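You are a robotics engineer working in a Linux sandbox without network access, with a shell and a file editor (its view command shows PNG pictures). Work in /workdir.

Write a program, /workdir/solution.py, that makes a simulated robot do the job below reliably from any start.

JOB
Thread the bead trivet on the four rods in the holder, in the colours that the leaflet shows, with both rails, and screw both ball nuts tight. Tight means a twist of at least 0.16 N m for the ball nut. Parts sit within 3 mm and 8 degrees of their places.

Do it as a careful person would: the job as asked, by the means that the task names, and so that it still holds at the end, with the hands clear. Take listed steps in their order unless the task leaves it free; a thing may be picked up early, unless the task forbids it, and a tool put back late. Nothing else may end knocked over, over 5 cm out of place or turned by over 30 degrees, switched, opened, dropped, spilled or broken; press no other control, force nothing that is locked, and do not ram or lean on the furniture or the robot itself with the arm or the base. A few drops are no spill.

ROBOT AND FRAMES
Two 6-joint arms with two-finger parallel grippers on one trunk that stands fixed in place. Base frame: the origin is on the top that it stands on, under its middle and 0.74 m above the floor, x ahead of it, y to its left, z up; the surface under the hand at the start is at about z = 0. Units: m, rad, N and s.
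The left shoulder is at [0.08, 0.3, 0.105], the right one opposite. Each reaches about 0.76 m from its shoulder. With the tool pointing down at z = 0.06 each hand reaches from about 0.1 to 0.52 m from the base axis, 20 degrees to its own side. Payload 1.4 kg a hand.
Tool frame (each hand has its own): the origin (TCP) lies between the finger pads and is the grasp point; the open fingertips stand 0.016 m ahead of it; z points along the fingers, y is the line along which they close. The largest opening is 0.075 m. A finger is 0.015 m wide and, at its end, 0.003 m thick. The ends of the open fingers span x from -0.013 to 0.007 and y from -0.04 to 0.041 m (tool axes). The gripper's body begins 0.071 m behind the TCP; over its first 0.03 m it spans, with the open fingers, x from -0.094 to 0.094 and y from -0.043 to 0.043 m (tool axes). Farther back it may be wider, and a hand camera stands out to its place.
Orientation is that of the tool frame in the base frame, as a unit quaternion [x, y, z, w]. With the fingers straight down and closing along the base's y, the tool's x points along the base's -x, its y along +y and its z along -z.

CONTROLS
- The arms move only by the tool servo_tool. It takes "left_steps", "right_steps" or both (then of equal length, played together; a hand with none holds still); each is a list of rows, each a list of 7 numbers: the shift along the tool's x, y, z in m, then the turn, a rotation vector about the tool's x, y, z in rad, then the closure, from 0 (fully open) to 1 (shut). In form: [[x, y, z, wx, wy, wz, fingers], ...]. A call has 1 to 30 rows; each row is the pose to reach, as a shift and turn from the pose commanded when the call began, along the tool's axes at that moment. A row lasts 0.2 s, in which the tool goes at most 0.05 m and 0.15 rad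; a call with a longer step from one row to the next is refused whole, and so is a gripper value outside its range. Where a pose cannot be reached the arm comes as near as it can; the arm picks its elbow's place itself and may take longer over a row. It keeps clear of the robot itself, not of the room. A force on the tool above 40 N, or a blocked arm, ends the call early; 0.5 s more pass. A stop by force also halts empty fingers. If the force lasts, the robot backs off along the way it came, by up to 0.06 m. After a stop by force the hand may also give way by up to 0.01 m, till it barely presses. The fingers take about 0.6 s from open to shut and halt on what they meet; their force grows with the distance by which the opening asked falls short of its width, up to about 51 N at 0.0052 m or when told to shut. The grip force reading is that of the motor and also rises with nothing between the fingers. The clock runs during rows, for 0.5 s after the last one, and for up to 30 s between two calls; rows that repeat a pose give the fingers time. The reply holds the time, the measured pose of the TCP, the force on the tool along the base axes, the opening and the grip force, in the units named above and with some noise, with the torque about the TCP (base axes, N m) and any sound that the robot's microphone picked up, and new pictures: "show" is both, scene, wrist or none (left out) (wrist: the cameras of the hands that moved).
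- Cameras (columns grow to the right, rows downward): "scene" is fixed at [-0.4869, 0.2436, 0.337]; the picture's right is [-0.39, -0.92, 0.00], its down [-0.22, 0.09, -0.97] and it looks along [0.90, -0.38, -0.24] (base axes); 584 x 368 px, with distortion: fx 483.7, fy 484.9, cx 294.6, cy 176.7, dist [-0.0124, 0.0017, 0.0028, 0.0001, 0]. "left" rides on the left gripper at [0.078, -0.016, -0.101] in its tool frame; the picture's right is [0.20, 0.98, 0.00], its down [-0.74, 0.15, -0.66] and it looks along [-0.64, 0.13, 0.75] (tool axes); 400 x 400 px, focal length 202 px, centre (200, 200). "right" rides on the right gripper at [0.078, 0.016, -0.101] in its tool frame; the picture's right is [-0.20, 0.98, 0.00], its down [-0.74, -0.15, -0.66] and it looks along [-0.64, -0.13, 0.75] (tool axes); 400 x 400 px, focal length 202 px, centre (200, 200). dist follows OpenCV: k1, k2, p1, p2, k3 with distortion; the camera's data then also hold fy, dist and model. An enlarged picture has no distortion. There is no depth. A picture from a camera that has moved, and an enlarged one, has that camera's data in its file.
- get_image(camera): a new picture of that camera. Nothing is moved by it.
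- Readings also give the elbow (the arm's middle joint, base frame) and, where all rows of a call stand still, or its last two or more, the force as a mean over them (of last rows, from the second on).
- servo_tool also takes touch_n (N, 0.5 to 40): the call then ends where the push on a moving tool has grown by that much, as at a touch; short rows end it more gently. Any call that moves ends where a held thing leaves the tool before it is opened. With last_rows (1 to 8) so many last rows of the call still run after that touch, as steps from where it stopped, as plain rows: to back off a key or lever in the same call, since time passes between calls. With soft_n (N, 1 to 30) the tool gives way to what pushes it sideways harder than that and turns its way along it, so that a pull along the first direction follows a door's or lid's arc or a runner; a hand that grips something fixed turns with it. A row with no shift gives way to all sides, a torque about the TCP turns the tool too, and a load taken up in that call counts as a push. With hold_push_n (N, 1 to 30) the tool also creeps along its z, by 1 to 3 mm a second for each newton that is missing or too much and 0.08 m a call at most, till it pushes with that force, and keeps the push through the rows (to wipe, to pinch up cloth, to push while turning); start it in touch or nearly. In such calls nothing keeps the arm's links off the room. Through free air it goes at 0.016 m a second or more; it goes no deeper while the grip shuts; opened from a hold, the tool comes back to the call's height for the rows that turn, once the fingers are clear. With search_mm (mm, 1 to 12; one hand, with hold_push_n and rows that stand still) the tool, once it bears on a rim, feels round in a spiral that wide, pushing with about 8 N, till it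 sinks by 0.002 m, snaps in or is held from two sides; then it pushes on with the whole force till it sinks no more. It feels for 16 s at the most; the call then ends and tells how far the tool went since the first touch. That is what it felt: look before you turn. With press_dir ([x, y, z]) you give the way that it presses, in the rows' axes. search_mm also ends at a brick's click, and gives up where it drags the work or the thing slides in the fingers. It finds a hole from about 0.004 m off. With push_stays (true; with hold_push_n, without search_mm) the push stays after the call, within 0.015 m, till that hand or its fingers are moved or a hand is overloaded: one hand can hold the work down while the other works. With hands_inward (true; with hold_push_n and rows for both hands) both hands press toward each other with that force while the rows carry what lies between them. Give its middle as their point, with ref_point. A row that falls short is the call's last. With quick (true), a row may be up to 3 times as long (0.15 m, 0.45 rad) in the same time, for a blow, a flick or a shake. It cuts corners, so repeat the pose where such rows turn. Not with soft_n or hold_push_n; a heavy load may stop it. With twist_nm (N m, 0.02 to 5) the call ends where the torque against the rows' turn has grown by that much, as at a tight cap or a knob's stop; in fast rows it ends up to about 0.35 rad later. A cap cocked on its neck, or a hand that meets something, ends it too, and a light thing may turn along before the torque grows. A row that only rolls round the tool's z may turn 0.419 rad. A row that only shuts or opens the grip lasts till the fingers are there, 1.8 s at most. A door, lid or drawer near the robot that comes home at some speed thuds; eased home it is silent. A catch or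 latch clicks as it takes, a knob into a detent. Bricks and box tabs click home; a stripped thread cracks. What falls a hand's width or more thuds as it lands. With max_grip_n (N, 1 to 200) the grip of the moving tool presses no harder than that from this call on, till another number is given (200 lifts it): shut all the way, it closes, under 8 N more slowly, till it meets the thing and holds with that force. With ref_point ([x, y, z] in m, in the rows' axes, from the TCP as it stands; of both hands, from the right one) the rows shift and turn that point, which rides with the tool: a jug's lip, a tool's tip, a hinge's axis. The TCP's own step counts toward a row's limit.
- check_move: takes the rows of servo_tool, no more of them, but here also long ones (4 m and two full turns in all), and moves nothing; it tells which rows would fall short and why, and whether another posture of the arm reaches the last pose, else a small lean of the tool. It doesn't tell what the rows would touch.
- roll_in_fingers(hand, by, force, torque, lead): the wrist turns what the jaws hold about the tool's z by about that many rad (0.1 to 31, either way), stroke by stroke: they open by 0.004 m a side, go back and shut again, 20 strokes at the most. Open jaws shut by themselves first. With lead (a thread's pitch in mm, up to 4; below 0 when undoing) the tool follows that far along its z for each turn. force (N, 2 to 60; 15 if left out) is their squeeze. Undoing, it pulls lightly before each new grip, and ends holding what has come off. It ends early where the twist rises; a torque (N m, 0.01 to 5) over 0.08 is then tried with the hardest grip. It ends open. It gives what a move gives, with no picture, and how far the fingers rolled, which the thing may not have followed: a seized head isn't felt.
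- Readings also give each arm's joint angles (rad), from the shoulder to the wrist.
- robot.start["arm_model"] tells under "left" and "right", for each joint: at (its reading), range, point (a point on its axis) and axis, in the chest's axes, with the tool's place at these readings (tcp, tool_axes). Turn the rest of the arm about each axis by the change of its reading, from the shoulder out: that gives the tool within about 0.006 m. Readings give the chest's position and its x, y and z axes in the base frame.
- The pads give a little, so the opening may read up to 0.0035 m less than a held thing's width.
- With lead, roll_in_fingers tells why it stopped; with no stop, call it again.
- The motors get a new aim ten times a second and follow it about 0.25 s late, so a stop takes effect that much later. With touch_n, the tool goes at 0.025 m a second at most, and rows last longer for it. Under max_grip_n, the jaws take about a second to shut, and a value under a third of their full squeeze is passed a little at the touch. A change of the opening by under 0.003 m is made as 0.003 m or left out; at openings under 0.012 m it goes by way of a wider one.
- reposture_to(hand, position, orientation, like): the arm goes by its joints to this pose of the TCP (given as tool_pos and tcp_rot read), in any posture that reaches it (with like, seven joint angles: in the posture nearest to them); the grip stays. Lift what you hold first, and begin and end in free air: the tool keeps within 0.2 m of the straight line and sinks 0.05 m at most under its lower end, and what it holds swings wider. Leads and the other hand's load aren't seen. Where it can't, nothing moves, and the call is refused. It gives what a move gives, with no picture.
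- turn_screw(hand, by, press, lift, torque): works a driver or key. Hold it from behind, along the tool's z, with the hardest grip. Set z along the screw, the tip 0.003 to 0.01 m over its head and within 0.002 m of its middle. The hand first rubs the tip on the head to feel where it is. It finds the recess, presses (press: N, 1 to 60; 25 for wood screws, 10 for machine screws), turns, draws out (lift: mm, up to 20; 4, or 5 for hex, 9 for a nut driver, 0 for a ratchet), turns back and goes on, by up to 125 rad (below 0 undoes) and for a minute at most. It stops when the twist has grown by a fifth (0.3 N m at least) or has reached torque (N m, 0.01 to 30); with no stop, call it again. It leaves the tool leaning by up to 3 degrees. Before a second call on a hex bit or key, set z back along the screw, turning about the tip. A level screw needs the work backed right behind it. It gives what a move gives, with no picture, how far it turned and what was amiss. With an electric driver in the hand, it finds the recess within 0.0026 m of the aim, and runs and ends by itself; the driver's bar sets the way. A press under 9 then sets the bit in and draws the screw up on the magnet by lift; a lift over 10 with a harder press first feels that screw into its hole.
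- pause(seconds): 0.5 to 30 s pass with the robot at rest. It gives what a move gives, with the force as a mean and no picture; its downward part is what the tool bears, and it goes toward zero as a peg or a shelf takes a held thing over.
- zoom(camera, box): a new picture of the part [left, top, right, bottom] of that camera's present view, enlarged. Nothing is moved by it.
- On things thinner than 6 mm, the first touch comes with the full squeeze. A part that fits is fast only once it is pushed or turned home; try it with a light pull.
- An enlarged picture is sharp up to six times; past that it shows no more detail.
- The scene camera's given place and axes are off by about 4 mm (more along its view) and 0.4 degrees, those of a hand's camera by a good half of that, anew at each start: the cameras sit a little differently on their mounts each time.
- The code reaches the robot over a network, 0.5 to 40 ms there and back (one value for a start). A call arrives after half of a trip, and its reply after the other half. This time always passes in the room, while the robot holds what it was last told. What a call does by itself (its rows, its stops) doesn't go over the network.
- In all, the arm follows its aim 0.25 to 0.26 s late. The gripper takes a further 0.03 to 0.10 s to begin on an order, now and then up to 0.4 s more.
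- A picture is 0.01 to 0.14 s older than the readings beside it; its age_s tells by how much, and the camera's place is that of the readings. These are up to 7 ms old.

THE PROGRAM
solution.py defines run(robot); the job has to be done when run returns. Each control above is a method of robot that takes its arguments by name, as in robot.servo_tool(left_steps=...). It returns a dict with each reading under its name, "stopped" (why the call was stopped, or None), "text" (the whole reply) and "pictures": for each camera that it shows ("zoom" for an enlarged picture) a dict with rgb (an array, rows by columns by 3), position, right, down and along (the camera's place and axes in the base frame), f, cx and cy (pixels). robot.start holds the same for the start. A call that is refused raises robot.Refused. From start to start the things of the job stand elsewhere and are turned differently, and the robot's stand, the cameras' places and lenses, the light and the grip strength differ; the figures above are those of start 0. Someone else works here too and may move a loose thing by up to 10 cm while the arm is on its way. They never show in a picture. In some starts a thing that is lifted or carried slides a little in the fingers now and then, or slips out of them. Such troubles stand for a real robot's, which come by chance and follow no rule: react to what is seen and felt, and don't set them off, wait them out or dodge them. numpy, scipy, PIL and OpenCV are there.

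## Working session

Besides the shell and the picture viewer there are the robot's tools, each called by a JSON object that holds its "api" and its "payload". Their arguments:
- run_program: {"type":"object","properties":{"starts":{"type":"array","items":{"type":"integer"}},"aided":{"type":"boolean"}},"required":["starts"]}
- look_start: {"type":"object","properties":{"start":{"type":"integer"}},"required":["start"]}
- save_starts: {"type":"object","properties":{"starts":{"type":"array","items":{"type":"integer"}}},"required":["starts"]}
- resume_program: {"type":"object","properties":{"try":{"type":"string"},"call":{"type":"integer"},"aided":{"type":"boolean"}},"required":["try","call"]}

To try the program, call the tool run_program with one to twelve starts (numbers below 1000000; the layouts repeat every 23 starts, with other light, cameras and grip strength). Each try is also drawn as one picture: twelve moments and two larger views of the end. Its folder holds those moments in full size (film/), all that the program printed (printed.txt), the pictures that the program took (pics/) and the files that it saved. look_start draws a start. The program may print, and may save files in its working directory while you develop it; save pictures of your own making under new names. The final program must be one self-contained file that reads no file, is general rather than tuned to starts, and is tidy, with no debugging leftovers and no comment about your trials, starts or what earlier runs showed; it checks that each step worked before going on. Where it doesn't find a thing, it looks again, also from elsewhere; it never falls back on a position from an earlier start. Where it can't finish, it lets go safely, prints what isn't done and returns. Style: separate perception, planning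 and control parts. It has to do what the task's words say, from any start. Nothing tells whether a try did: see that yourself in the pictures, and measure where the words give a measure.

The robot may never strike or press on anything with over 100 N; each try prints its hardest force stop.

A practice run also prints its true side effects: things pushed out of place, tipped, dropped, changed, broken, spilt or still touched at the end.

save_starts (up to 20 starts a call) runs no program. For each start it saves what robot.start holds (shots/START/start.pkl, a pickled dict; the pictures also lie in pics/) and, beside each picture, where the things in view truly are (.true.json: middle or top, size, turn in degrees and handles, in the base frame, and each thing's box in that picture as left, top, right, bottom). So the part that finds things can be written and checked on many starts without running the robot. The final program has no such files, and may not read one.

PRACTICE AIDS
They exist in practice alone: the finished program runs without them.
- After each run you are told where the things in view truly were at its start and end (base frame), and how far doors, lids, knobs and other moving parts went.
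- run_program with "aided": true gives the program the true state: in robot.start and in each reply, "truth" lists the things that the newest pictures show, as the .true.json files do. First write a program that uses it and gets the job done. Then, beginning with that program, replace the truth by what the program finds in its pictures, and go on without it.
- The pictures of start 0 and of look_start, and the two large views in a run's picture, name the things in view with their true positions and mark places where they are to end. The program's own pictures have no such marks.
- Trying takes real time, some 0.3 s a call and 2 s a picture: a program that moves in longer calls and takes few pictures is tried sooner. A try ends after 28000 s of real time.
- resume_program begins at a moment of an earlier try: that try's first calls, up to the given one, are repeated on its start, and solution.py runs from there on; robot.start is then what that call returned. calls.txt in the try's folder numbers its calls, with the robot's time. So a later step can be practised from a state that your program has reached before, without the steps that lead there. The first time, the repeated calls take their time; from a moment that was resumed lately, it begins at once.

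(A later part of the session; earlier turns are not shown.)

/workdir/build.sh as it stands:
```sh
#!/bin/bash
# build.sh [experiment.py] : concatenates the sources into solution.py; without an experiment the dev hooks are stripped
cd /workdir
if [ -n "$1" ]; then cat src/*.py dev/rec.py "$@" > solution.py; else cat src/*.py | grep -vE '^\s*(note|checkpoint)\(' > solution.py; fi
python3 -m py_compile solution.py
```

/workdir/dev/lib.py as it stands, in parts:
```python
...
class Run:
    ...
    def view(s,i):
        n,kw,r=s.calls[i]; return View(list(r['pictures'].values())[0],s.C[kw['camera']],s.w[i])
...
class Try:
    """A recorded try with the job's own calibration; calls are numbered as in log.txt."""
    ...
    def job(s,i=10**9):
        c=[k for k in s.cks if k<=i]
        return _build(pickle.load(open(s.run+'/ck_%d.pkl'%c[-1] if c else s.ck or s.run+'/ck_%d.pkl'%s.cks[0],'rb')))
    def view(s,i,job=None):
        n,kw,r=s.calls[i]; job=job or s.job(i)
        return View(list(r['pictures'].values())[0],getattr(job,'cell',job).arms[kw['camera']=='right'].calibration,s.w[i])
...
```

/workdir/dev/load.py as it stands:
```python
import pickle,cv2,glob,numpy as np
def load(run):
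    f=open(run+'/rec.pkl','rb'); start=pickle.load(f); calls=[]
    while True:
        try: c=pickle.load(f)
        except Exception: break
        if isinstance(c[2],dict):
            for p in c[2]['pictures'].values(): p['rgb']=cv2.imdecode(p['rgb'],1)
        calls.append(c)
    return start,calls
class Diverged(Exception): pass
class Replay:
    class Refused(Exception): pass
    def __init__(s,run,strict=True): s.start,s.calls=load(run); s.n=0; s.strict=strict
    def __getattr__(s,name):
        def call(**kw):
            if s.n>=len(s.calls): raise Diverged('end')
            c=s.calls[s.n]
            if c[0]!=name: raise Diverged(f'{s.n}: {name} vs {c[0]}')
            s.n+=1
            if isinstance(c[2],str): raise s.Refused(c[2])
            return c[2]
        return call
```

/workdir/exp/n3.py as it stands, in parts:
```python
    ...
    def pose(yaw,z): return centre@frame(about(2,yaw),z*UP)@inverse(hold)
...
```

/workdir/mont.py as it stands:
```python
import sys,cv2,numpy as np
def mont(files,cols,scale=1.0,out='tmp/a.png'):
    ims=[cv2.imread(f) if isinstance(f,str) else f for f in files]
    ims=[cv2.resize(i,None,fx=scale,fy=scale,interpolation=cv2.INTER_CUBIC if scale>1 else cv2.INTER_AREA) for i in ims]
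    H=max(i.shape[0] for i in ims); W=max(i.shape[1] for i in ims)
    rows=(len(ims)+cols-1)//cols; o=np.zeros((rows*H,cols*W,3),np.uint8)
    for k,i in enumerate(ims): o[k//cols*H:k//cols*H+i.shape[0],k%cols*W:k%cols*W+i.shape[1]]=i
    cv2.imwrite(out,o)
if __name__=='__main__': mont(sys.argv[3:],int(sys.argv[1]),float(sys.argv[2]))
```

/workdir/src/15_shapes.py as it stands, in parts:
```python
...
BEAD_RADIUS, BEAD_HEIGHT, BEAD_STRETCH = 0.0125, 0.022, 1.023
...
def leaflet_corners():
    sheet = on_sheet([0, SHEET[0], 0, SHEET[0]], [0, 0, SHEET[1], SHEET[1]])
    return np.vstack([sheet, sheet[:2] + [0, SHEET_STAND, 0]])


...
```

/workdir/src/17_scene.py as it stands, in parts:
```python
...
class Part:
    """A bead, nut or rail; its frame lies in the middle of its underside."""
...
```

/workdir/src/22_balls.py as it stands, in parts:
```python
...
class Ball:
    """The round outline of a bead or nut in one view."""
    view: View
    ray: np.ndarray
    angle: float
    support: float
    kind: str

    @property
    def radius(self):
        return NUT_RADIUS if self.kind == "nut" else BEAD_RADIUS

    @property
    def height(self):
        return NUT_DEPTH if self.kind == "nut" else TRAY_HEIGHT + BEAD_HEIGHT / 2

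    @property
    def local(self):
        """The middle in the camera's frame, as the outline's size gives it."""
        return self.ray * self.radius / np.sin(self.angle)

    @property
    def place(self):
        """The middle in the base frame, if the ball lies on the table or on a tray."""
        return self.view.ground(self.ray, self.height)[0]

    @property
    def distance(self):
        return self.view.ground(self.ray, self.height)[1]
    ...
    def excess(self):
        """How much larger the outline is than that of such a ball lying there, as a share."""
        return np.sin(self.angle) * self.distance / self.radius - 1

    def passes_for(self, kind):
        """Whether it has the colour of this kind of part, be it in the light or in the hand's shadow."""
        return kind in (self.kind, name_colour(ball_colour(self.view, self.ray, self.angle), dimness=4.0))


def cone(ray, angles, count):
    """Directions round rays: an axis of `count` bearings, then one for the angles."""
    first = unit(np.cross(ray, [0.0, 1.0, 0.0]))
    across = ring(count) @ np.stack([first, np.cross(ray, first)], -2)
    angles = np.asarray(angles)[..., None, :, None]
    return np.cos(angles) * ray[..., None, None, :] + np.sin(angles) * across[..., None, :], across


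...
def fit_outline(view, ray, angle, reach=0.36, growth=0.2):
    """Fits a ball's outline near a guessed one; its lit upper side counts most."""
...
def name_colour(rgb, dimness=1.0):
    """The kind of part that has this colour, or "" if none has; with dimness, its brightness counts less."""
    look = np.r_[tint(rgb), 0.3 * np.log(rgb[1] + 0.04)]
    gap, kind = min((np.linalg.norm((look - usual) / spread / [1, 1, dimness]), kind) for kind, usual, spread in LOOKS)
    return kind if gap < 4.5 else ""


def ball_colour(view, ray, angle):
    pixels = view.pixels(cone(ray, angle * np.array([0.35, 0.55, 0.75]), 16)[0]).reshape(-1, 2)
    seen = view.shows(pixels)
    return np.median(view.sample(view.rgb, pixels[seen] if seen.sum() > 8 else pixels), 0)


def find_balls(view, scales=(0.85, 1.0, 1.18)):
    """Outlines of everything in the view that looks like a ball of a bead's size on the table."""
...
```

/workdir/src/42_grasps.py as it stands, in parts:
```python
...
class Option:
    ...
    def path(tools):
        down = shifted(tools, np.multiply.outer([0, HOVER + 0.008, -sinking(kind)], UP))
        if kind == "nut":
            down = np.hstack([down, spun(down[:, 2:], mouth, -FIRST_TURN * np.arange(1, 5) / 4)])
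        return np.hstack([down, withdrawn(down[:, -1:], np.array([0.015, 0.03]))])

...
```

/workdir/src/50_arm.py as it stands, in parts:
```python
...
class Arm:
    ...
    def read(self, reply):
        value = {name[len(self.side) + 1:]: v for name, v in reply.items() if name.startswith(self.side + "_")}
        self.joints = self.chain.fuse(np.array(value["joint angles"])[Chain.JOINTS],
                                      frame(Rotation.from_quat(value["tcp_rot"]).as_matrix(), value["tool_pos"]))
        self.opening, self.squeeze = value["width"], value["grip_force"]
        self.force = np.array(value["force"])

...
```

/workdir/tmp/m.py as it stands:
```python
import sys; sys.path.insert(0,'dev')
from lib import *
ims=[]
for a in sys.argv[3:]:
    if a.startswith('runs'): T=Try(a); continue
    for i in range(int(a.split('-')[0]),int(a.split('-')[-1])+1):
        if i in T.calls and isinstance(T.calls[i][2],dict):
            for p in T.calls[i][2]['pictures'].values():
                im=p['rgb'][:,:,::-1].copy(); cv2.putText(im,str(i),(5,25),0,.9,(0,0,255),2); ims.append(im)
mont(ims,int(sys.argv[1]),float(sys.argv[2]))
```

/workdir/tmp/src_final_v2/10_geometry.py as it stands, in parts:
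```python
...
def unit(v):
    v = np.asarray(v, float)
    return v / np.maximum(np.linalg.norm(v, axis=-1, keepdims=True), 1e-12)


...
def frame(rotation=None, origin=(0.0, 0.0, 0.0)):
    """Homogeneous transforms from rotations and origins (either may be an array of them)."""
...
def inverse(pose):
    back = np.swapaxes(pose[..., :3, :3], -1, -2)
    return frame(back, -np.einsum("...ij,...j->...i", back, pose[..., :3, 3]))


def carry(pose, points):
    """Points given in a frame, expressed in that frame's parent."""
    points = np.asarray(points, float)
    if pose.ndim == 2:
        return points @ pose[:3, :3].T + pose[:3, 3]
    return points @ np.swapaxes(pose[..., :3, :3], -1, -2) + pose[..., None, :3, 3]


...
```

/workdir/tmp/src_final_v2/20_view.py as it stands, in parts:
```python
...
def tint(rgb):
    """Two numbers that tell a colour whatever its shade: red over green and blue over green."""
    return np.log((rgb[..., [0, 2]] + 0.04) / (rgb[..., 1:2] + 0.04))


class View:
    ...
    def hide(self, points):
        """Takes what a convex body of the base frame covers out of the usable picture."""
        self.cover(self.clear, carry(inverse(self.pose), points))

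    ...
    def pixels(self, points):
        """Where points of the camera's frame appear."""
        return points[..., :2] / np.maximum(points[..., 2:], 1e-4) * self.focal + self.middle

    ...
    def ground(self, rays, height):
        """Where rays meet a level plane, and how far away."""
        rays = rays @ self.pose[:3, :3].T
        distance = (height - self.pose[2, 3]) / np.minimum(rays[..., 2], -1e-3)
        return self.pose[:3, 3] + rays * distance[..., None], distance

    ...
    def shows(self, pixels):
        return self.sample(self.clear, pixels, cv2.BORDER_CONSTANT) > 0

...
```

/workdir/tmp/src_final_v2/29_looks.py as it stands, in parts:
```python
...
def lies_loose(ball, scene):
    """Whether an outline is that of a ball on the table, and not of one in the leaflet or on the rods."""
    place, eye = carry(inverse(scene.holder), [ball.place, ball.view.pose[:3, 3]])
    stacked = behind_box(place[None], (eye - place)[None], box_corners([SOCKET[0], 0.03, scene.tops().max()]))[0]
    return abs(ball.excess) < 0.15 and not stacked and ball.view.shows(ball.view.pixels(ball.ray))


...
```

```bash
cd /workdir && cat > tmp/graze.py <<'E'
import sys; sys.path.insert(0,'dev')
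from lib import *
np.set_printoptions(precision=1)
for run in sorted(glob.glob('runs/041_*')):
    T=Try(run); job=T.job()
    log=open(run+'/log.txt').read().split('\n')
    bad={int(l.split()[0]):l for l in log if '!!' in l and ('moved' in l or 'not where' in l or 'close by' in l)}
    print(run)
    for i in sorted(T.w):
        n,kw,r=T.calls[i]
        if i not in bad: continue
        v=T.view(i,job)
        print(' ',bad[i],n,kw['camera'],'eye %.0f'%(v.pose[2,3]*1e3))
        for b in find_balls(v):
            if b.kind!='nut' or np.linalg.norm(b.local)>0.25: continue
            s=carry(v.pose,b.local)
            print('      ground',b.place*1e3,'size',s*1e3,'excess %.2f sup %.2f'%(b.excess,b.support))
E
python3 tmp/graze.py 2>&1
```

```text
runs/041_start2
runs/041_start55
  352 !! the nut part has moved get_image right eye 116
      ground [ 278.  -149.7   11.2] size [ 276.  -152.1   13.8] excess 0.03 sup 0.95
  628 !! the nut part has moved get_image left eye 85
      ground [ 227.4 -163.6   11.2] size [ 233.3 -147.4   17.9] excess 0.10 sup 0.95
  734 !! the nut part has moved get_image left eye 108
      ground [ 241.6 -190.3   11.2] size [ 242.8 -184.9   14.5] excess 0.04 sup 0.88
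  795 !! the nut part has moved get_image left eye 95
      ground [ 245.4 -192.1   11.2] size [ 244.3 -178.2   17.9] excess 0.09 sup 0.97
  867 !! the nut part has moved get_image left eye 67
      ground [ 266.3 -187.7   11.2] size [ 248.4 -179.2   17. ] excess 0.12 sup 0.74
  905 !! the nut part has moved get_image right eye 129
      ground [ 284.9 -189.9   11.2] size [ 280.7 -190.7   14.6] excess 0.03 sup 0.91
runs/041_start64
  128 !! the nut part is not where it was get_image left eye 64
  133 !! the nut part is not where it was get_image left eye 116
      ground [ 232.5 -158.    11.2] size [ 231.5 -156.6   12.2] excess 0.01 sup 0.97
  268 !! the nut does not show from close by zoom left eye 116
  421 !! the nut part is not where it was get_image left eye 120
      ground [ 231.9 -156.6   11.2] size [ 231.  -154.6   13. ] excess 0.02 sup 1.00
  506 !! the nut does not show from close by zoom left eye 89
  739 !! the nut part has moved get_image left eye 66
      ground [ 128.5 -211.4   11.2] size [ 133.7 -191.4   17.1] excess 0.12 sup 0.96
      ground [ 232.1 -163.4   11.2] size [ 229.5 -156.6   13.9] excess 0.05 sup 0.84
  816 !! the nut part is not where it was get_image left eye 62
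      ground [ 132.  -216.2   11.2] size [ 133.8 -193.3   17.1] excess 0.13 sup 0.96
      ground [ 234.1 -164.7   11.2] size [ 229.7 -157.1   13.8] excess 0.05 sup 0.81
  837 !! the nut part has moved get_image right eye 160
      ground [ 235.7 -156.7   11.2] size [ 237.3 -156.8    9.9] excess -0.01 sup 0.98
      ground [ 140.3 -192.9   11.2] size [ 139.5 -192.4   12.5] excess 0.01 sup 0.93
  903 !! the nut part has moved get_image left eye 77
      ground [ 232.9 -161.6   11.2] size [ 229.4 -156.3   13.7] excess 0.04 sup 0.97
  936 !! the nut part has moved get_image right eye 168
      ground [ 140.9 -191.6   11.2] size [ 137.8 -191.7   16.5] excess 0.04 sup 0.86
  1003 !! the nut part is not where it was get_image left eye 63
      ground [ 238.  -164.4   11.2] size [ 230.5 -157.3   13.8] excess 0.05 sup 0.76
  1016 !! the nut part has moved get_image right eye 159
      ground [ 233.9 -156.9   11.2] size [ 235.2 -157.2    9.8] excess -0.01 sup 0.97
      ground [ 138.8 -193.6   11.2] size [ 138.4 -193.    12.4] excess 0.01 sup 0.91
runs/041_start80
  46 !! the nut part is not where it was get_image left eye 122
      ground [ 397.3 -102.4   11.2] size [394.6 -98.   14.4] excess 0.03 sup 0.92
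      ground [398.2  55.   11.2] size [396.3  54.9  13.4] excess 0.02 sup 1.00
  215 !! the nut part has moved get_image right eye 134
      ground [429.  -14.3  11.2] size [428.3 -14.7  11.9] excess 0.01 sup 0.99
  278 !! the nut part has moved get_image left eye 73
      ground [414.  -31.3  11.2] size [419.3 -20.2  15.2] excess 0.07 sup 0.98
      ground [384.9  47.2  11.2] size [391.   52.4  14.6] excess 0.06 sup 0.92
  283 !! the nut part has moved get_image left eye 132
      ground [397.1  55.6  11.2] size [395.7  55.1  12.8] excess 0.01 sup 1.00
      ground [428.5 -19.6  11.2] size [426.  -18.9  13.4] excess 0.02 sup 0.93
  373 !! the nut part has moved get_image left eye 144
      ground [348.  -72.2  11.2] size [346.6 -70.1  13.6] excess 0.02 sup 0.83
  467 !! the nut part is not where it was get_image right eye 119
  651 !! the nut part has moved get_image left eye 96
      ground [387.7  49.8  11.2] size [391.7  52.7  14.7] excess 0.04 sup 0.93
      ground [413.2 -40.3  11.2] size [416.4 -33.4  14.8] excess 0.05 sup 0.99
  657 !! the nut part has moved get_image right eye 132
      ground [425.8 -26.1  11.2] size [425.7 -26.1  11.2] excess 0.00 sup 0.98
  768 !! the nut part is not where it was get_image right eye 65
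  843 !! the nut part is not where it was get_image right eye 65
  1034 !! the nut part is not where it was get_image left eye 121
      ground [ 390.2 -121.6   11.2] size [ 387.4 -119.6   13.8] excess 0.02 sup 0.92
  1088 !! the nut part is not where it was get_image right eye 134
      ground [ 390.4 -115.8   11.2] size [ 394.2 -120.     6.1] excess -0.04 sup 0.70
  1421 !! the nut part is not where it was get_image right eye 133
      ground [318.8  23.5  11.2] size [314.4  20.3  15.2] excess 0.03 sup 0.87
  1484 !! the nut part has moved get_image left eye 64
      ground [317.8   4.7  11.2] size [315.2  15.4  14.2] excess 0.06 sup 0.96
```

```bash
cd /workdir && python3 tmp/m.py 5 0.8 runs/041_start64 128 133 268 421 506 runs/041_start80 467 768 843 1034 1088 runs/041_start55 138 532 602; sed -n 18,26p runs/041_start64/log.txt | cut -c1-150;  sed -n 66,80p runs/041_start64/log.txt | cut -c1-150; sed -n 176,190p runs/041_start80/log.txt | cut -c1-150
```

```text
122   inspect right 110 [ 47.1  55.8 -68.4] lead 0.58
125 == nut [0] left [ 127. -138.   19.] False 17.0
128 new nut [ 120. -154.   11.]
128 !! the nut part is not where it was
133 new nut [ 233. -158.   11.]
133 !! the nut part is not where it was
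183 stock [('rail', 549, 241), ('rail', 476, -382), ('nut', 232, -156), ('nut', 131, -134), ('pink', 305, 139), ('pink', 318, -279), ('pink', 325, -38
183 nuts [array([ 231.5, -156. ,   -0. ]), array([ 131. , -133.9,   -0. ])]
189 new nut [ 231. -157.   11.]
405 stock [('rail', 477, -383), ('rail', 551, 242), ('nut', 231, -155), ('nut', 122, -160), ('pink', 267, 298), ('pink', 320, -278), ('pink', 304, 138
405 nuts [array([ 231.2, -155.5,   -0. ]), array([ 121.8, -160.4,   -0. ])]
413 new nut [ 238. -155.   11.]
414   inspect right 20 [-95.  -24.  -19.9] lead 0.00
421 !! the nut part is not where it was
471 stock [('rail', 552, 241), ('rail', 475, -384), ('nut', 232, -156), ('nut', 123, -161), ('pink', 269, 298), ('pink', 320, -279), ('pink', 306, 139
471 nuts [array([ 231.5, -155.7,   -0. ]), array([ 122.7, -161.3,   -0. ])]
480 new nut [ 235. -162.   11.]
481   inspect left -90 [-84.4  44.7 -29.5] lead 0.05
489   inspect right 110 [69.8 29.7 65.2] lead 0.11
497   inspect right 20 [11.2 -1.  99.4] lead 0.02
506 !! the nut does not show from close by
557 stock [('rail', 553, 242), ('rail', 474, -382), ('nut', 124, -162), ('nut', 233, -156), ('pink', 306, 139), ('pink', 319, -278), ('pink', 324, -38
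557 nuts [array([ 123.8, -161.5,   -0. ]), array([ 233.3, -156.4,   -0. ])]
563 new nut [ 232. -158.   11.]
972 !! READY 1
976 drop at [360. -90.   0.] 45 -4.403019796726797
978 !! injected drop
1028 stock [('rail', 647, 267), ('rail', 170, -149), ('nut', 388, -113), ('nut', 398, 57), ('pink', 233, 172), ('pink', 345, 313), ('pink', 175, 77), 
1028 nuts [array([ 388. , -113.5,   -0. ]), array([397.6,  57. ,  -0. ])]
1034 !! the nut part is not where it was
1084 stock [('rail', 646, 264), ('rail', 170, -149), ('nut', 389, -113), ('nut', 398, 57), ('pink', 232, 172), ('pink', 345, 311), ('pink', 175, 77), 
1084 nuts [array([ 388.9, -112.9,   -0. ]), array([398. ,  56.7,  -0. ])]
1088 !! the nut part is not where it was
1140 stock [('rail', 647, 262), ('rail', 169, -146), ('nut', 395, 58), ('nut', 387, -114), ('pink', 230, 173), ('pink', 175, 78), ('pink', 345, 312), 
1140 nuts [array([394.7,  57.8,  -0. ]), array([ 387.3, -113.9,   -0. ])]
1147   inspect left -40 [ 56.2 -52.7 -63.8] lead 0.37
1150 == nut [0] right [ 383. -115.   18.] False 26.1
1154   part sup 0.86 n 72 moved [-3.3  4.7  4.1  0.   0.   0. ]
1158   part sup 0.89 n 72 moved [ 0.1 -0.6  0.2  0.   0.   0. ]
```

View /workdir/tmp/a.png

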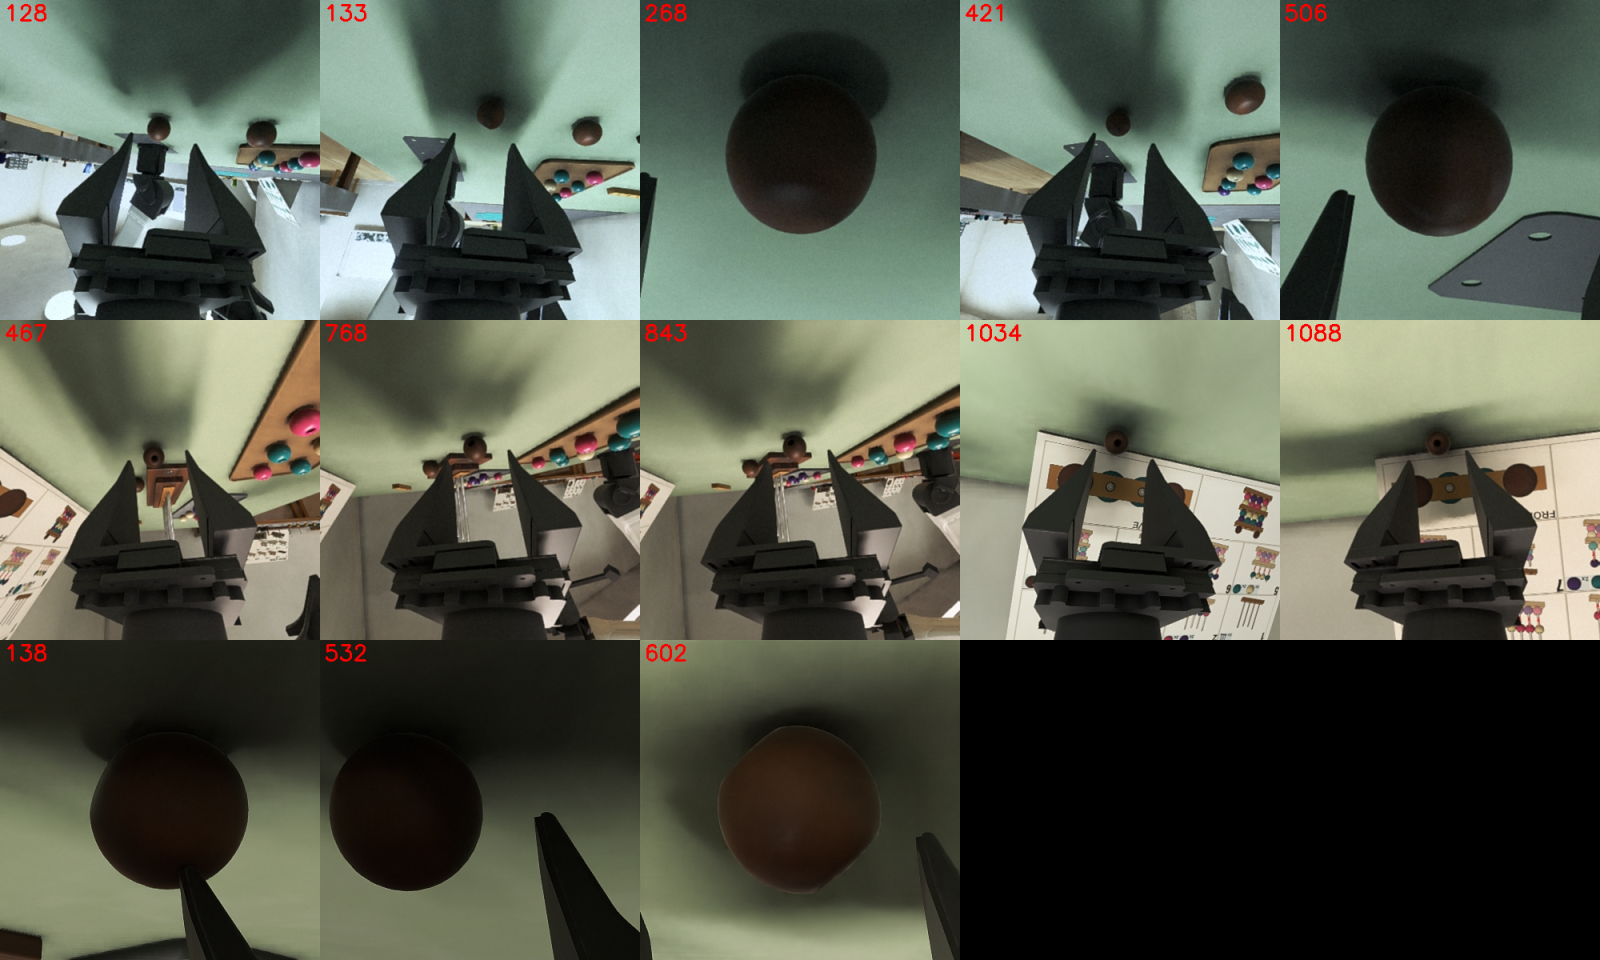

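```bash
cd /workdir && cat > tmp/why.py <<'E'
import sys; sys.path.insert(0,'dev')
from lib import *
np.set_printoptions(precision=2)
cases=[('64',133,(131,-134)),('64',268,(152,56)),('64',421,(122,-160)),('64',506,(122,-161)),('80',467,(315,11)),('80',768,(300,12)),('80',843,(300,12)),('80',1034,(388,-113)),('80',1088,(388,-113))]
TT={}
for s,i,xy in cases:
    if s not in TT: TT[s]=Try('runs/041_start'+s)
    T=TT[s]; job=T.job(); v=T.view(i,job); scene=job.cell.scene
    v.hide(carry(scene.leaflet, leaflet_corners()))
    part=Part('nut',frame(None,[xy[0]/1e3,xy[1]/1e3,0]))
    local = carry(inverse(v.pose), part.middle)
    ray, angle = unit(local), np.arcsin(BEAD_RADIUS / np.linalg.norm(local))
    print(s,i,'eye %.0f'%(v.pose[2,3]*1e3))
    for g in [ray, *cone(ray, [0.65 * angle], 6)[0][:, 0]][:4]:
        b=fit_outline(v,g,angle)
        if b is None: print('    none'); continue
        rgb=ball_colour(v,b.ray,b.angle); k=b.kind; p=b.passes_for('nut'); b=replace(b,kind='nut')
        print('    sup %.2f'%b.support,'excess %.2f'%b.excess,repr(k),p,rgb,tint(rgb),b.place*1e3,'loose',lies_loose(b,scene),'shows',v.shows(v.pixels(b.ray)))
E
python3 tmp/why.py 2>&1; grep -n "def behind_box" -A14 src/*.py
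```

```text
64 133 eye 116
    sup 0.74 excess 0.05 'nut' True [0.11 0.09 0.07] [ 0.12 -0.18] [ 128.36 -139.92   11.2 ] loose True shows True
    sup 0.74 excess 0.05 'nut' True [0.11 0.09 0.07] [ 0.12 -0.19] [ 128.37 -139.89   11.2 ] loose True shows True
    sup 0.19 excess -0.33 '' False [0.07 0.08 0.06] [-0.1  -0.15] [ 130.07 -120.2    11.2 ] loose False shows True
    sup 0.13 excess -0.26 '' False [0.07 0.08 0.06] [-0.08 -0.15] [ 129.31 -121.19   11.2 ] loose False shows True
64 268 eye 116
    sup 0.96 excess 0.05 '' False [0.08 0.07 0.05] [ 0.09 -0.2 ] [150.13  50.98  11.2 ] loose True shows True
    sup 0.96 excess 0.05 '' False [0.08 0.07 0.05] [ 0.09 -0.2 ] [150.13  50.97  11.2 ] loose True shows True
    sup 0.20 excess -0.22 '' False [0.05 0.05 0.04] [-0.   -0.11] [143.71  66.49  11.2 ] loose False shows True
    sup 0.23 excess -0.13 '' False [0.06 0.07 0.05] [-0.12 -0.16] [143.63  72.83  11.2 ] loose True shows True
64 421 eye 120
    sup 0.97 excess 0.06 '' False [0.09 0.08 0.06] [ 0.08 -0.2 ] [ 117.73 -164.52   11.2 ] loose True shows True
    sup 0.97 excess 0.06 '' False [0.09 0.08 0.05] [ 0.07 -0.21] [ 117.72 -164.53   11.2 ] loose True shows True
    sup 0.16 excess -0.25 '' False [0.08 0.11 0.09] [-0.19 -0.11] [ 125.46 -141.39   11.2 ] loose False shows True
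    sup 0.16 excess -0.15 '' False [0.07 0.06 0.05] [ 0.04 -0.15] [ 125.62 -148.48   11.2 ] loose False shows True
64 506 eye 89
    sup 1.00 excess 0.07 '' False [0.08 0.07 0.05] [ 0.09 -0.18] [ 111.95 -160.87   11.2 ] loose True shows True
    sup 1.00 excess 0.07 '' False [0.08 0.07 0.05] [ 0.09 -0.18] [ 111.95 -160.87   11.2 ] loose True shows True
    sup 0.30 excess -0.23 '' False [0.06 0.09 0.07] [-0.19 -0.13] [ 142.03 -147.56   11.2 ] loose False shows True
    sup 0.12 excess -0.27 'teal' False [0.15 0.19 0.17] [-0.21 -0.09] [ 145.7  -153.54   11.2 ] loose False shows True
80 467 eye 119
    sup 0.52 excess 0.01 'nut' True [0.2  0.13 0.09] [ 0.31 -0.27] [321.59  16.91  11.2 ] loose True shows True
    sup 0.38 excess -0.30 'nut' True [0.18 0.12 0.08] [ 0.3  -0.31] [323.94  13.57  11.2 ] loose False shows True
    sup 0.18 excess -0.09 'nut' True [0.17 0.16 0.12] [ 0.04 -0.21] [306.05  -1.43  11.2 ] loose True shows True
    sup 0.16 excess -0.09 'nut' True [0.17 0.16 0.12] [ 0.06 -0.21] [305.91  -1.48  11.2 ] loose True shows True
80 768 eye 65
    sup 0.25 excess -0.15 'nut' True [0.19 0.13 0.1 ] [ 0.3  -0.24] [304.29  13.1   11.2 ] loose True shows True
    sup 0.39 excess 0.05 'nut' True [0.18 0.13 0.09] [ 0.29 -0.25] [306.73  11.88  11.2 ] loose True shows True
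    sup 0.14 excess -0.36 'nut' True [0.09 0.07 0.05] [ 0.18 -0.21] [297.82 -12.43  11.2 ] loose False shows True
    sup 0.05 excess -0.32 'cream' False [0.54 0.56 0.44] [-0.04 -0.24] [286.97  -7.98  11.2 ] loose False shows True
80 843 eye 65
    sup 0.23 excess -0.15 'nut' True [0.21 0.14 0.11] [ 0.29 -0.21] [304.93  13.21  11.2 ] loose True shows True
    sup 0.39 excess 0.05 'nut' True [0.19 0.14 0.1 ] [ 0.27 -0.25] [307.26  11.46  11.2 ] loose True shows True
    sup 0.20 excess -0.35 'nut' True [0.12 0.1  0.07] [ 0.15 -0.2 ] [296.25 -23.67  11.2 ] loose False shows True
    sup 0.06 excess -0.19 'nut' True [0.24 0.17 0.13] [ 0.3  -0.21] [294.81   5.44  11.2 ] loose False shows True
80 1034 eye 121
    sup 0.23 excess -0.11 'nut' True [0.14 0.1  0.07] [ 0.28 -0.24] [ 391.11 -120.05   11.2 ] loose True shows True
    none
    sup 0.19 excess 0.08 'nut' True [0.13 0.11 0.08] [ 0.12 -0.24] [ 380.92 -112.62   11.2 ] loose True shows True
    sup 0.10 excess -0.16 '' False [0.14 0.14 0.11] [-0.03 -0.17] [ 373.65 -104.74   11.2 ] loose False shows True
80 1088 eye 134
    sup 0.45 excess -0.01 'nut' True [0.14 0.1  0.07] [ 0.27 -0.29] [ 390.08 -116.2    11.2 ] loose True shows True
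    sup 0.09 excess -0.31 'nut' True [0.17 0.12 0.08] [ 0.25 -0.29] [ 383.54 -116.2    11.2 ] loose False shows True
    sup 0.00 excess -0.28 'nut' True [0.16 0.15 0.12] [ 0.04 -0.19] [ 373.23 -105.44   11.2 ] loose False shows True
    sup 0.10 excess -0.31 'nut' True [0.15 0.13 0.1 ] [ 0.09 -0.22] [383.78 -99.33  11.2 ] loose False shows True
src/28_edges.py:95:def behind_box(points, sight, box):
src/28_edges.py-96-    shares = (np.array([box.min(0), box.max(0)])[:, None] - points) / np.where(sight == 0, 1e-9, sight)
src/28_edges.py-97-    return np.maximum(shares.min(0).max(1), 0) < np.minimum(shares.max(0).min(1), 1)
src/28_edges.py-98-
src/28_edges.py-99-
src/28_edges.py-100-def edge_profiles(view, pose, edges, reach):
src/28_edges.py-101-    """For each visible edge point: edge strength across it, its motion in pixels per twist, its trust."""
src/28_edges.py-102-    placed = inverse(view.pose) @ pose
src/28_edges.py-103-    points, tangents = edges[:, :3], edges[:, 3:6]
src/28_edges.py-104-    pixels = view.pixels(carry(placed, points))
src/28_edges.py-105-    along = unit(view.pixels(carry(placed, points + 1e-4 * tangents)) - pixels)
src/28_edges.py-106-    normals = along[:, ::-1] * [1, -1]
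src/28_edges.py-107-    after = view.pixels(carry(np.array([nudged(placed, 1e-5 * axis) for axis in np.eye(6)]), points))
src/28_edges.py-108-    motion = np.einsum("kni,ni->nk", after - pixels, normals) / 1e-5
src/28_edges.py-109-    seen = view.shows(pixels) & (carry(placed, points)[:, 2] > 0.02)
```

```bash
cd /workdir && cp -r src tmp/src_before_loweye && python3 - <<'E'
p='src/22_balls.py'; s=open(p).read()
old=s[s.index('    @property\n    def place(self):'):s.index('    @property\n    def excess(self):')]
new='''    @property
    def distance(self):
        """How far off it is if it lies on the table or on a tray; seen from low down, its size tells that better."""
        slack = 0.008 * (self.view.pose[2, 3] < 0.1)
        near, far = (self.view.ground(self.ray, self.height + rise)[1] for rise in (slack, -slack))
        return np.clip(np.linalg.norm(self.local), near, far)

    @property
    def place(self):
        """The middle in the base frame, if the ball lies on the table or on a tray."""
        return np.r_[carry(self.view.pose, self.ray * self.distance)[:2], self.height]

'''
s=s.replace(old,new)
old='''        return kind in (self.kind, name_colour(ball_colour(self.view, self.ray, self.angle), dimness=4.0))
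'''
new='''        rgb = ball_colour(self.view, self.ray, self.angle)
        dark_brown = rgb.max() < 0.14 and np.all(tint(rgb) * [1, -1] > [0.03, 0.1])
        return kind in (self.kind, name_colour(rgb, dimness=4.0)) or (kind == "nut" and dark_brown)
'''
assert old in s
s=s.replace(old,new); open(p,'w').write(s)
E
python3 tmp/why.py | grep -A1 eye; ls runs/*/rec.pkl | tail -22; sed -n 20,60p src/24_calibrate.py
```

```text
64 133 eye 116
    sup 0.74 excess 0.05 'nut' True [0.11 0.09 0.07] [ 0.12 -0.18] [ 128.36 -139.92   11.2 ] loose True shows True
--
64 268 eye 116
    sup 0.96 excess 0.05 '' True [0.08 0.07 0.05] [ 0.09 -0.2 ] [150.13  50.98  11.2 ] loose True shows True
--
64 421 eye 120
    sup 0.97 excess 0.06 '' True [0.09 0.08 0.06] [ 0.08 -0.2 ] [ 117.73 -164.52   11.2 ] loose True shows True
--
64 506 eye 89
    sup 1.00 excess 0.00 '' True [0.08 0.07 0.05] [ 0.09 -0.18] [ 122.65 -156.     11.2 ] loose True shows True
--
80 467 eye 119
    sup 0.52 excess 0.01 'nut' True [0.2  0.13 0.09] [ 0.31 -0.27] [321.59  16.91  11.2 ] loose True shows True
--
80 768 eye 65
    sup 0.25 excess -0.02 'nut' True [0.19 0.13 0.1 ] [ 0.3  -0.24] [312.17  39.45  11.2 ] loose True shows True
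--
80 843 eye 65
    sup 0.23 excess -0.02 'nut' True [0.21 0.14 0.11] [ 0.29 -0.21] [312.8   39.77  11.2 ] loose True shows True
--
80 1034 eye 121
    sup 0.23 excess -0.11 'nut' True [0.14 0.1  0.07] [ 0.28 -0.24] [ 391.11 -120.05   11.2 ] loose True shows True
--
80 1088 eye 134
    sup 0.45 excess -0.01 'nut' True [0.14 0.1  0.07] [ 0.27 -0.29] [ 390.08 -116.2    11.2 ] loose True shows True
runs/026_start34/rec.pkl
runs/026_start40/rec.pkl
runs/027_start25/rec.pkl
runs/027_start30/rec.pkl
runs/027_start34/rec.pkl
runs/027_start40/rec.pkl
runs/028_start48/rec.pkl
runs/028_start53/rec.pkl
runs/028_start56/rec.pkl
runs/028_start58/rec.pkl
runs/031_start20/rec.pkl
runs/031_start21/rec.pkl
runs/031_start43/rec.pkl
runs/031_start66/rec.pkl
runs/035_start20/rec.pkl
runs/035_start21/rec.pkl
runs/035_start43/rec.pkl
runs/035_start66/rec.pkl
runs/041_start2/rec.pkl
runs/041_start55/rec.pkl
runs/041_start64/rec.pkl
runs/041_start80/rec.pkl
        rays.append(nominal[:3, :3] @ view.rays(grid[length - 12:length][dark[length - 12:length]].mean(0)))
    across = np.eye(3) - np.einsum("ni,nj->nij", rays, rays)
    place = np.linalg.solve(across.sum(0), np.einsum("nij,nj->i", across, tips))
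    return frame(nominal[:3, :3], place) if np.linalg.norm(place - nominal[:3, 3]) < 0.012 else nominal


def group(balls, gap):
    """Sorts sightings into one list for each ball, the nearest sighting first."""
    groups = []
    for ball in sorted(balls, key=lambda b: b.distance):
        fitting = [g for g in groups if g[0].kind == ball.kind and all(b.view is not ball.view for b in g)]
        gaps = [np.linalg.norm(g[0].place - ball.place) for g in fitting]
        if gaps and min(gaps) < gap:
            fitting[int(np.argmin(gaps))].append(ball)
        else:
            groups.append([ball])
    return groups


def rough_turn(calibration, beads):
    """The offsets of the wrist joints under which sightings from different postures coincide best."""
    views = list({id(b.view): b.view for b in beads}.values())
    joints, view_of = np.array([v.joints for v in views]), [views.index(b.view) for b in beads]
    rays = np.array([b.ray for b in beads])
    ranges = np.array([np.linalg.norm(b.local) for b in beads])
    kinds = np.array([b.kind for b in beads])
    apart = cdist(joints[view_of], joints[view_of]) > 0.1
    first, second = np.nonzero(np.triu(apart & (kinds[:, None] == kinds)))
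    steps = np.radians(np.arange(-7.5, 7.6, 1.25))
    turns = np.array(np.meshgrid(steps, steps, steps)).reshape(3, -1).T
    cameras = (calibration.chain.forward(joints + np.c_[0 * turns, turns][:, None]) @ calibration.mount)[:, view_of]
    origins, directions = cameras[..., :3, 3], (cameras[..., :3, :3] @ rays[:, :, None])[..., 0]
    distances = (beads[0].height - origins[..., 2]) / np.minimum(directions[..., 2], -1e-3)
    places = origins + directions * distances[..., None]
    sized = 1 / (1 + ((distances / ranges - 1) / 0.06) ** 2)
    gaps = np.linalg.norm(places[:, first] - places[:, second], axis=2) / (ranges[first] + ranges[second])
    score = (np.exp(-0.5 * (gaps / 0.015) ** 2) * sized[:, first] * sized[:, second]).sum(1) + sized.sum(1)
    return turns[score.argmax()]


def adjust(calibrations, tracks):
```

```bash
cd /workdir && cat > tmp/graze2.py <<'E'
import sys; sys.path.insert(0,'dev')
from lib import *
np.set_printoptions(precision=1)
rows=[]
for run in sorted(glob.glob('runs/041_*')+glob.glob('runs/028_*')+glob.glob('runs/035_*')):
    try: T=Try(run); job=T.job()
    except Exception as e: print(run,e); continue
    n0=0;n1=0
    for i in sorted(T.w):
        n,kw,r=T.calls[i]
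        if n!='get_image' or i<45: continue
        if list(r['pictures'].values())[0]['position'][2]>0.125: continue
        v=T.view(i,job); n0+=1
        if v.pose[2,3]>0.1: continue
        n1+=1
        tr=r.get('truth') or []
        tr=tr['things'] if isinstance(tr,dict) else tr
        P=np.array([t['centre'] for t in tr if 'nut' in t['name'] or 'trivet bead' in t['name']]).reshape(-1,3)
        if not len(P): continue
        for b in find_balls(v):
            if b.distance>0.35 or abs(b.excess)>0.15: continue
            old=v.ground(b.ray,b.height)[0]; k=np.linalg.norm(P-b.place,axis=1).argmin()
            rows.append((v.pose[2,3],b.distance,np.linalg.norm((old-P[k])[:2]),np.linalg.norm((b.place-P[k])[:2])))
    print(run,n0,n1)
rows=np.array(rows)*1e3
print(len(rows)); print(rows[np.argsort(rows[:,1])])
E
timeout 500 python3 tmp/graze2.py 2>&1 | tail -80
```

```text
runs/028_start48 14 2
runs/028_start53 5 2
runs/028_start56 5 4
runs/028_start58 15 4
runs/035_start20 3 1
runs/035_start21 3 3
runs/035_start43 3 1
runs/035_start66 3 1
runs/041_start2 11 0
runs/041_start55 31 7
runs/041_start64 21 11
runs/041_start80 35 12
54
[[ 84.5 133.4 191.2 193.6]
 [ 89.9 139.1  10.3  12.9]
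 [ 95.7 141.  188.7 190.2]
 [ 73.4 149.3 184.7 186.4]
 [ 66.4 152.3 123.6 130.9]
 [ 79.5 164.9   6.7   2.4]
 [ 62.2 169.4 121.7 130.3]
 [ 77.1 170.3 125.  131.2]
 [ 79.5 171.6   3.9   8.3]
 [ 81.4 172.9 264.9 257.8]
 [ 94.6 175.1 102.5 113.7]
 [ 94.7 176.9 131.9 142.9]
 [ 79.4 177.1 131.7 137.8]
 [ 90.9 177.7   6.9   7.7]
 [ 66.9 177.9 121.8 139.6]
 [ 70.5 179.7 184.7 191.4]
 [ 66.4 180.5 159.9 165.1]
 [ 94.9 180.8  69.1  68.8]
 [ 92.  181.5 206.3 206.3]
 [ 66.8 181.7 195.  192.2]
 [ 67.  181.8  86.9  85. ]
 [ 88.9 182.1 200.3 196.9]
 [ 62.2 182.5 154.8 164. ]
 [ 84.5 182.8 258.6 258.6]
 [ 84.7 182.8 162.6 146.6]
 [ 97.3 185.2 199.9 200.7]
 [ 95.7 185.9 254.3 254.3]
 [ 64.1 187.1 152.9 145.9]
 [ 73.4 187.6 248.4 246.4]
 [ 89.9 189.   10.6  10.4]
 [ 94.9 194.7   7.2   7. ]
 [ 63.4 201.1 120.8 129.9]
 [ 81.4 203.5 193.1 192.2]
 [ 94.9 203.8   4.8   4.4]
 [ 89.9 209.9  12.2   9.1]
 [ 90.3 214.6 124.  129.3]
 [ 79.5 217.8  12.4   2.4]
 [ 66.  221.6  17.5  12.8]
 [ 94.9 244.7   9.4   6.2]
 [ 94.9 254.2  46.2  47.1]
 [ 67.  276.1   9.   19.4]
 [ 66.4 281.9  12.1  20.9]
 [ 84.7 282.4  24.3  11.9]
 [ 94.7 282.5  21.3  12.5]
 [ 67.  287.5  30.    3.3]
 [ 67.  289.5   9.4   8. ]
 [ 66.8 295.8 194.2 194.1]
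 [ 67.  310.6  73.5  51.2]
 [ 79.4 315.4   7.8   3.8]
 [ 77.1 315.6  10.8  11.5]
 [ 84.7 327.5  30.2  21.4]
 [ 62.2 331.   13.   15.6]
 [ 84.7 332.6  24.7  12.2]
 [ 65.  348.7  33.6  15.3]]
```

```bash
cd /workdir && ./build.sh && python3 dev/lint.py; awk 'length>120{print FILENAME": "FNR": "length}' solution.py; grep -nE "note\(|checkpoint|open\(|pickle" solution.py; wc -l solution.py; cp solution.py tmp/final_v4.py; rm -rf tmp/src_final_v4; cp -r src tmp/src_final_v4
```

```text
unused local sign in finger
unused local opening in finger
unused local self in tops
unused local self in sample
unused local second in common_shift
unused local least in tracks
unused local x in round_it
unused local y in round_it
unused local pattern in find_standing
unused local image in read_drawing
unused local reach in profiles
unused local now in profiles
unused local shoulder in link_spheres
unused local without in __init__
unused local self in clearance
unused local opening in clearance
unused local load in clearance
unused local floor in clearance
unused local fingertips in clearance
unused local kind in resting_grips
unused local offset in resting_grips
unused local kind in table_options
unused local held in table_options
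unused local parts in direct_moves
unused local onto in direct_moves
unused local part in viewpoints
unused local without in free_spots
unused local arm in relay_moves
unused local onward in relay_moves
unused local robot in __init__
unused local found in take_stock
unused local self in measure
unused globals ['run']
unused members []
stored only []
long lines [] lines 2557
2557 solution.py
```

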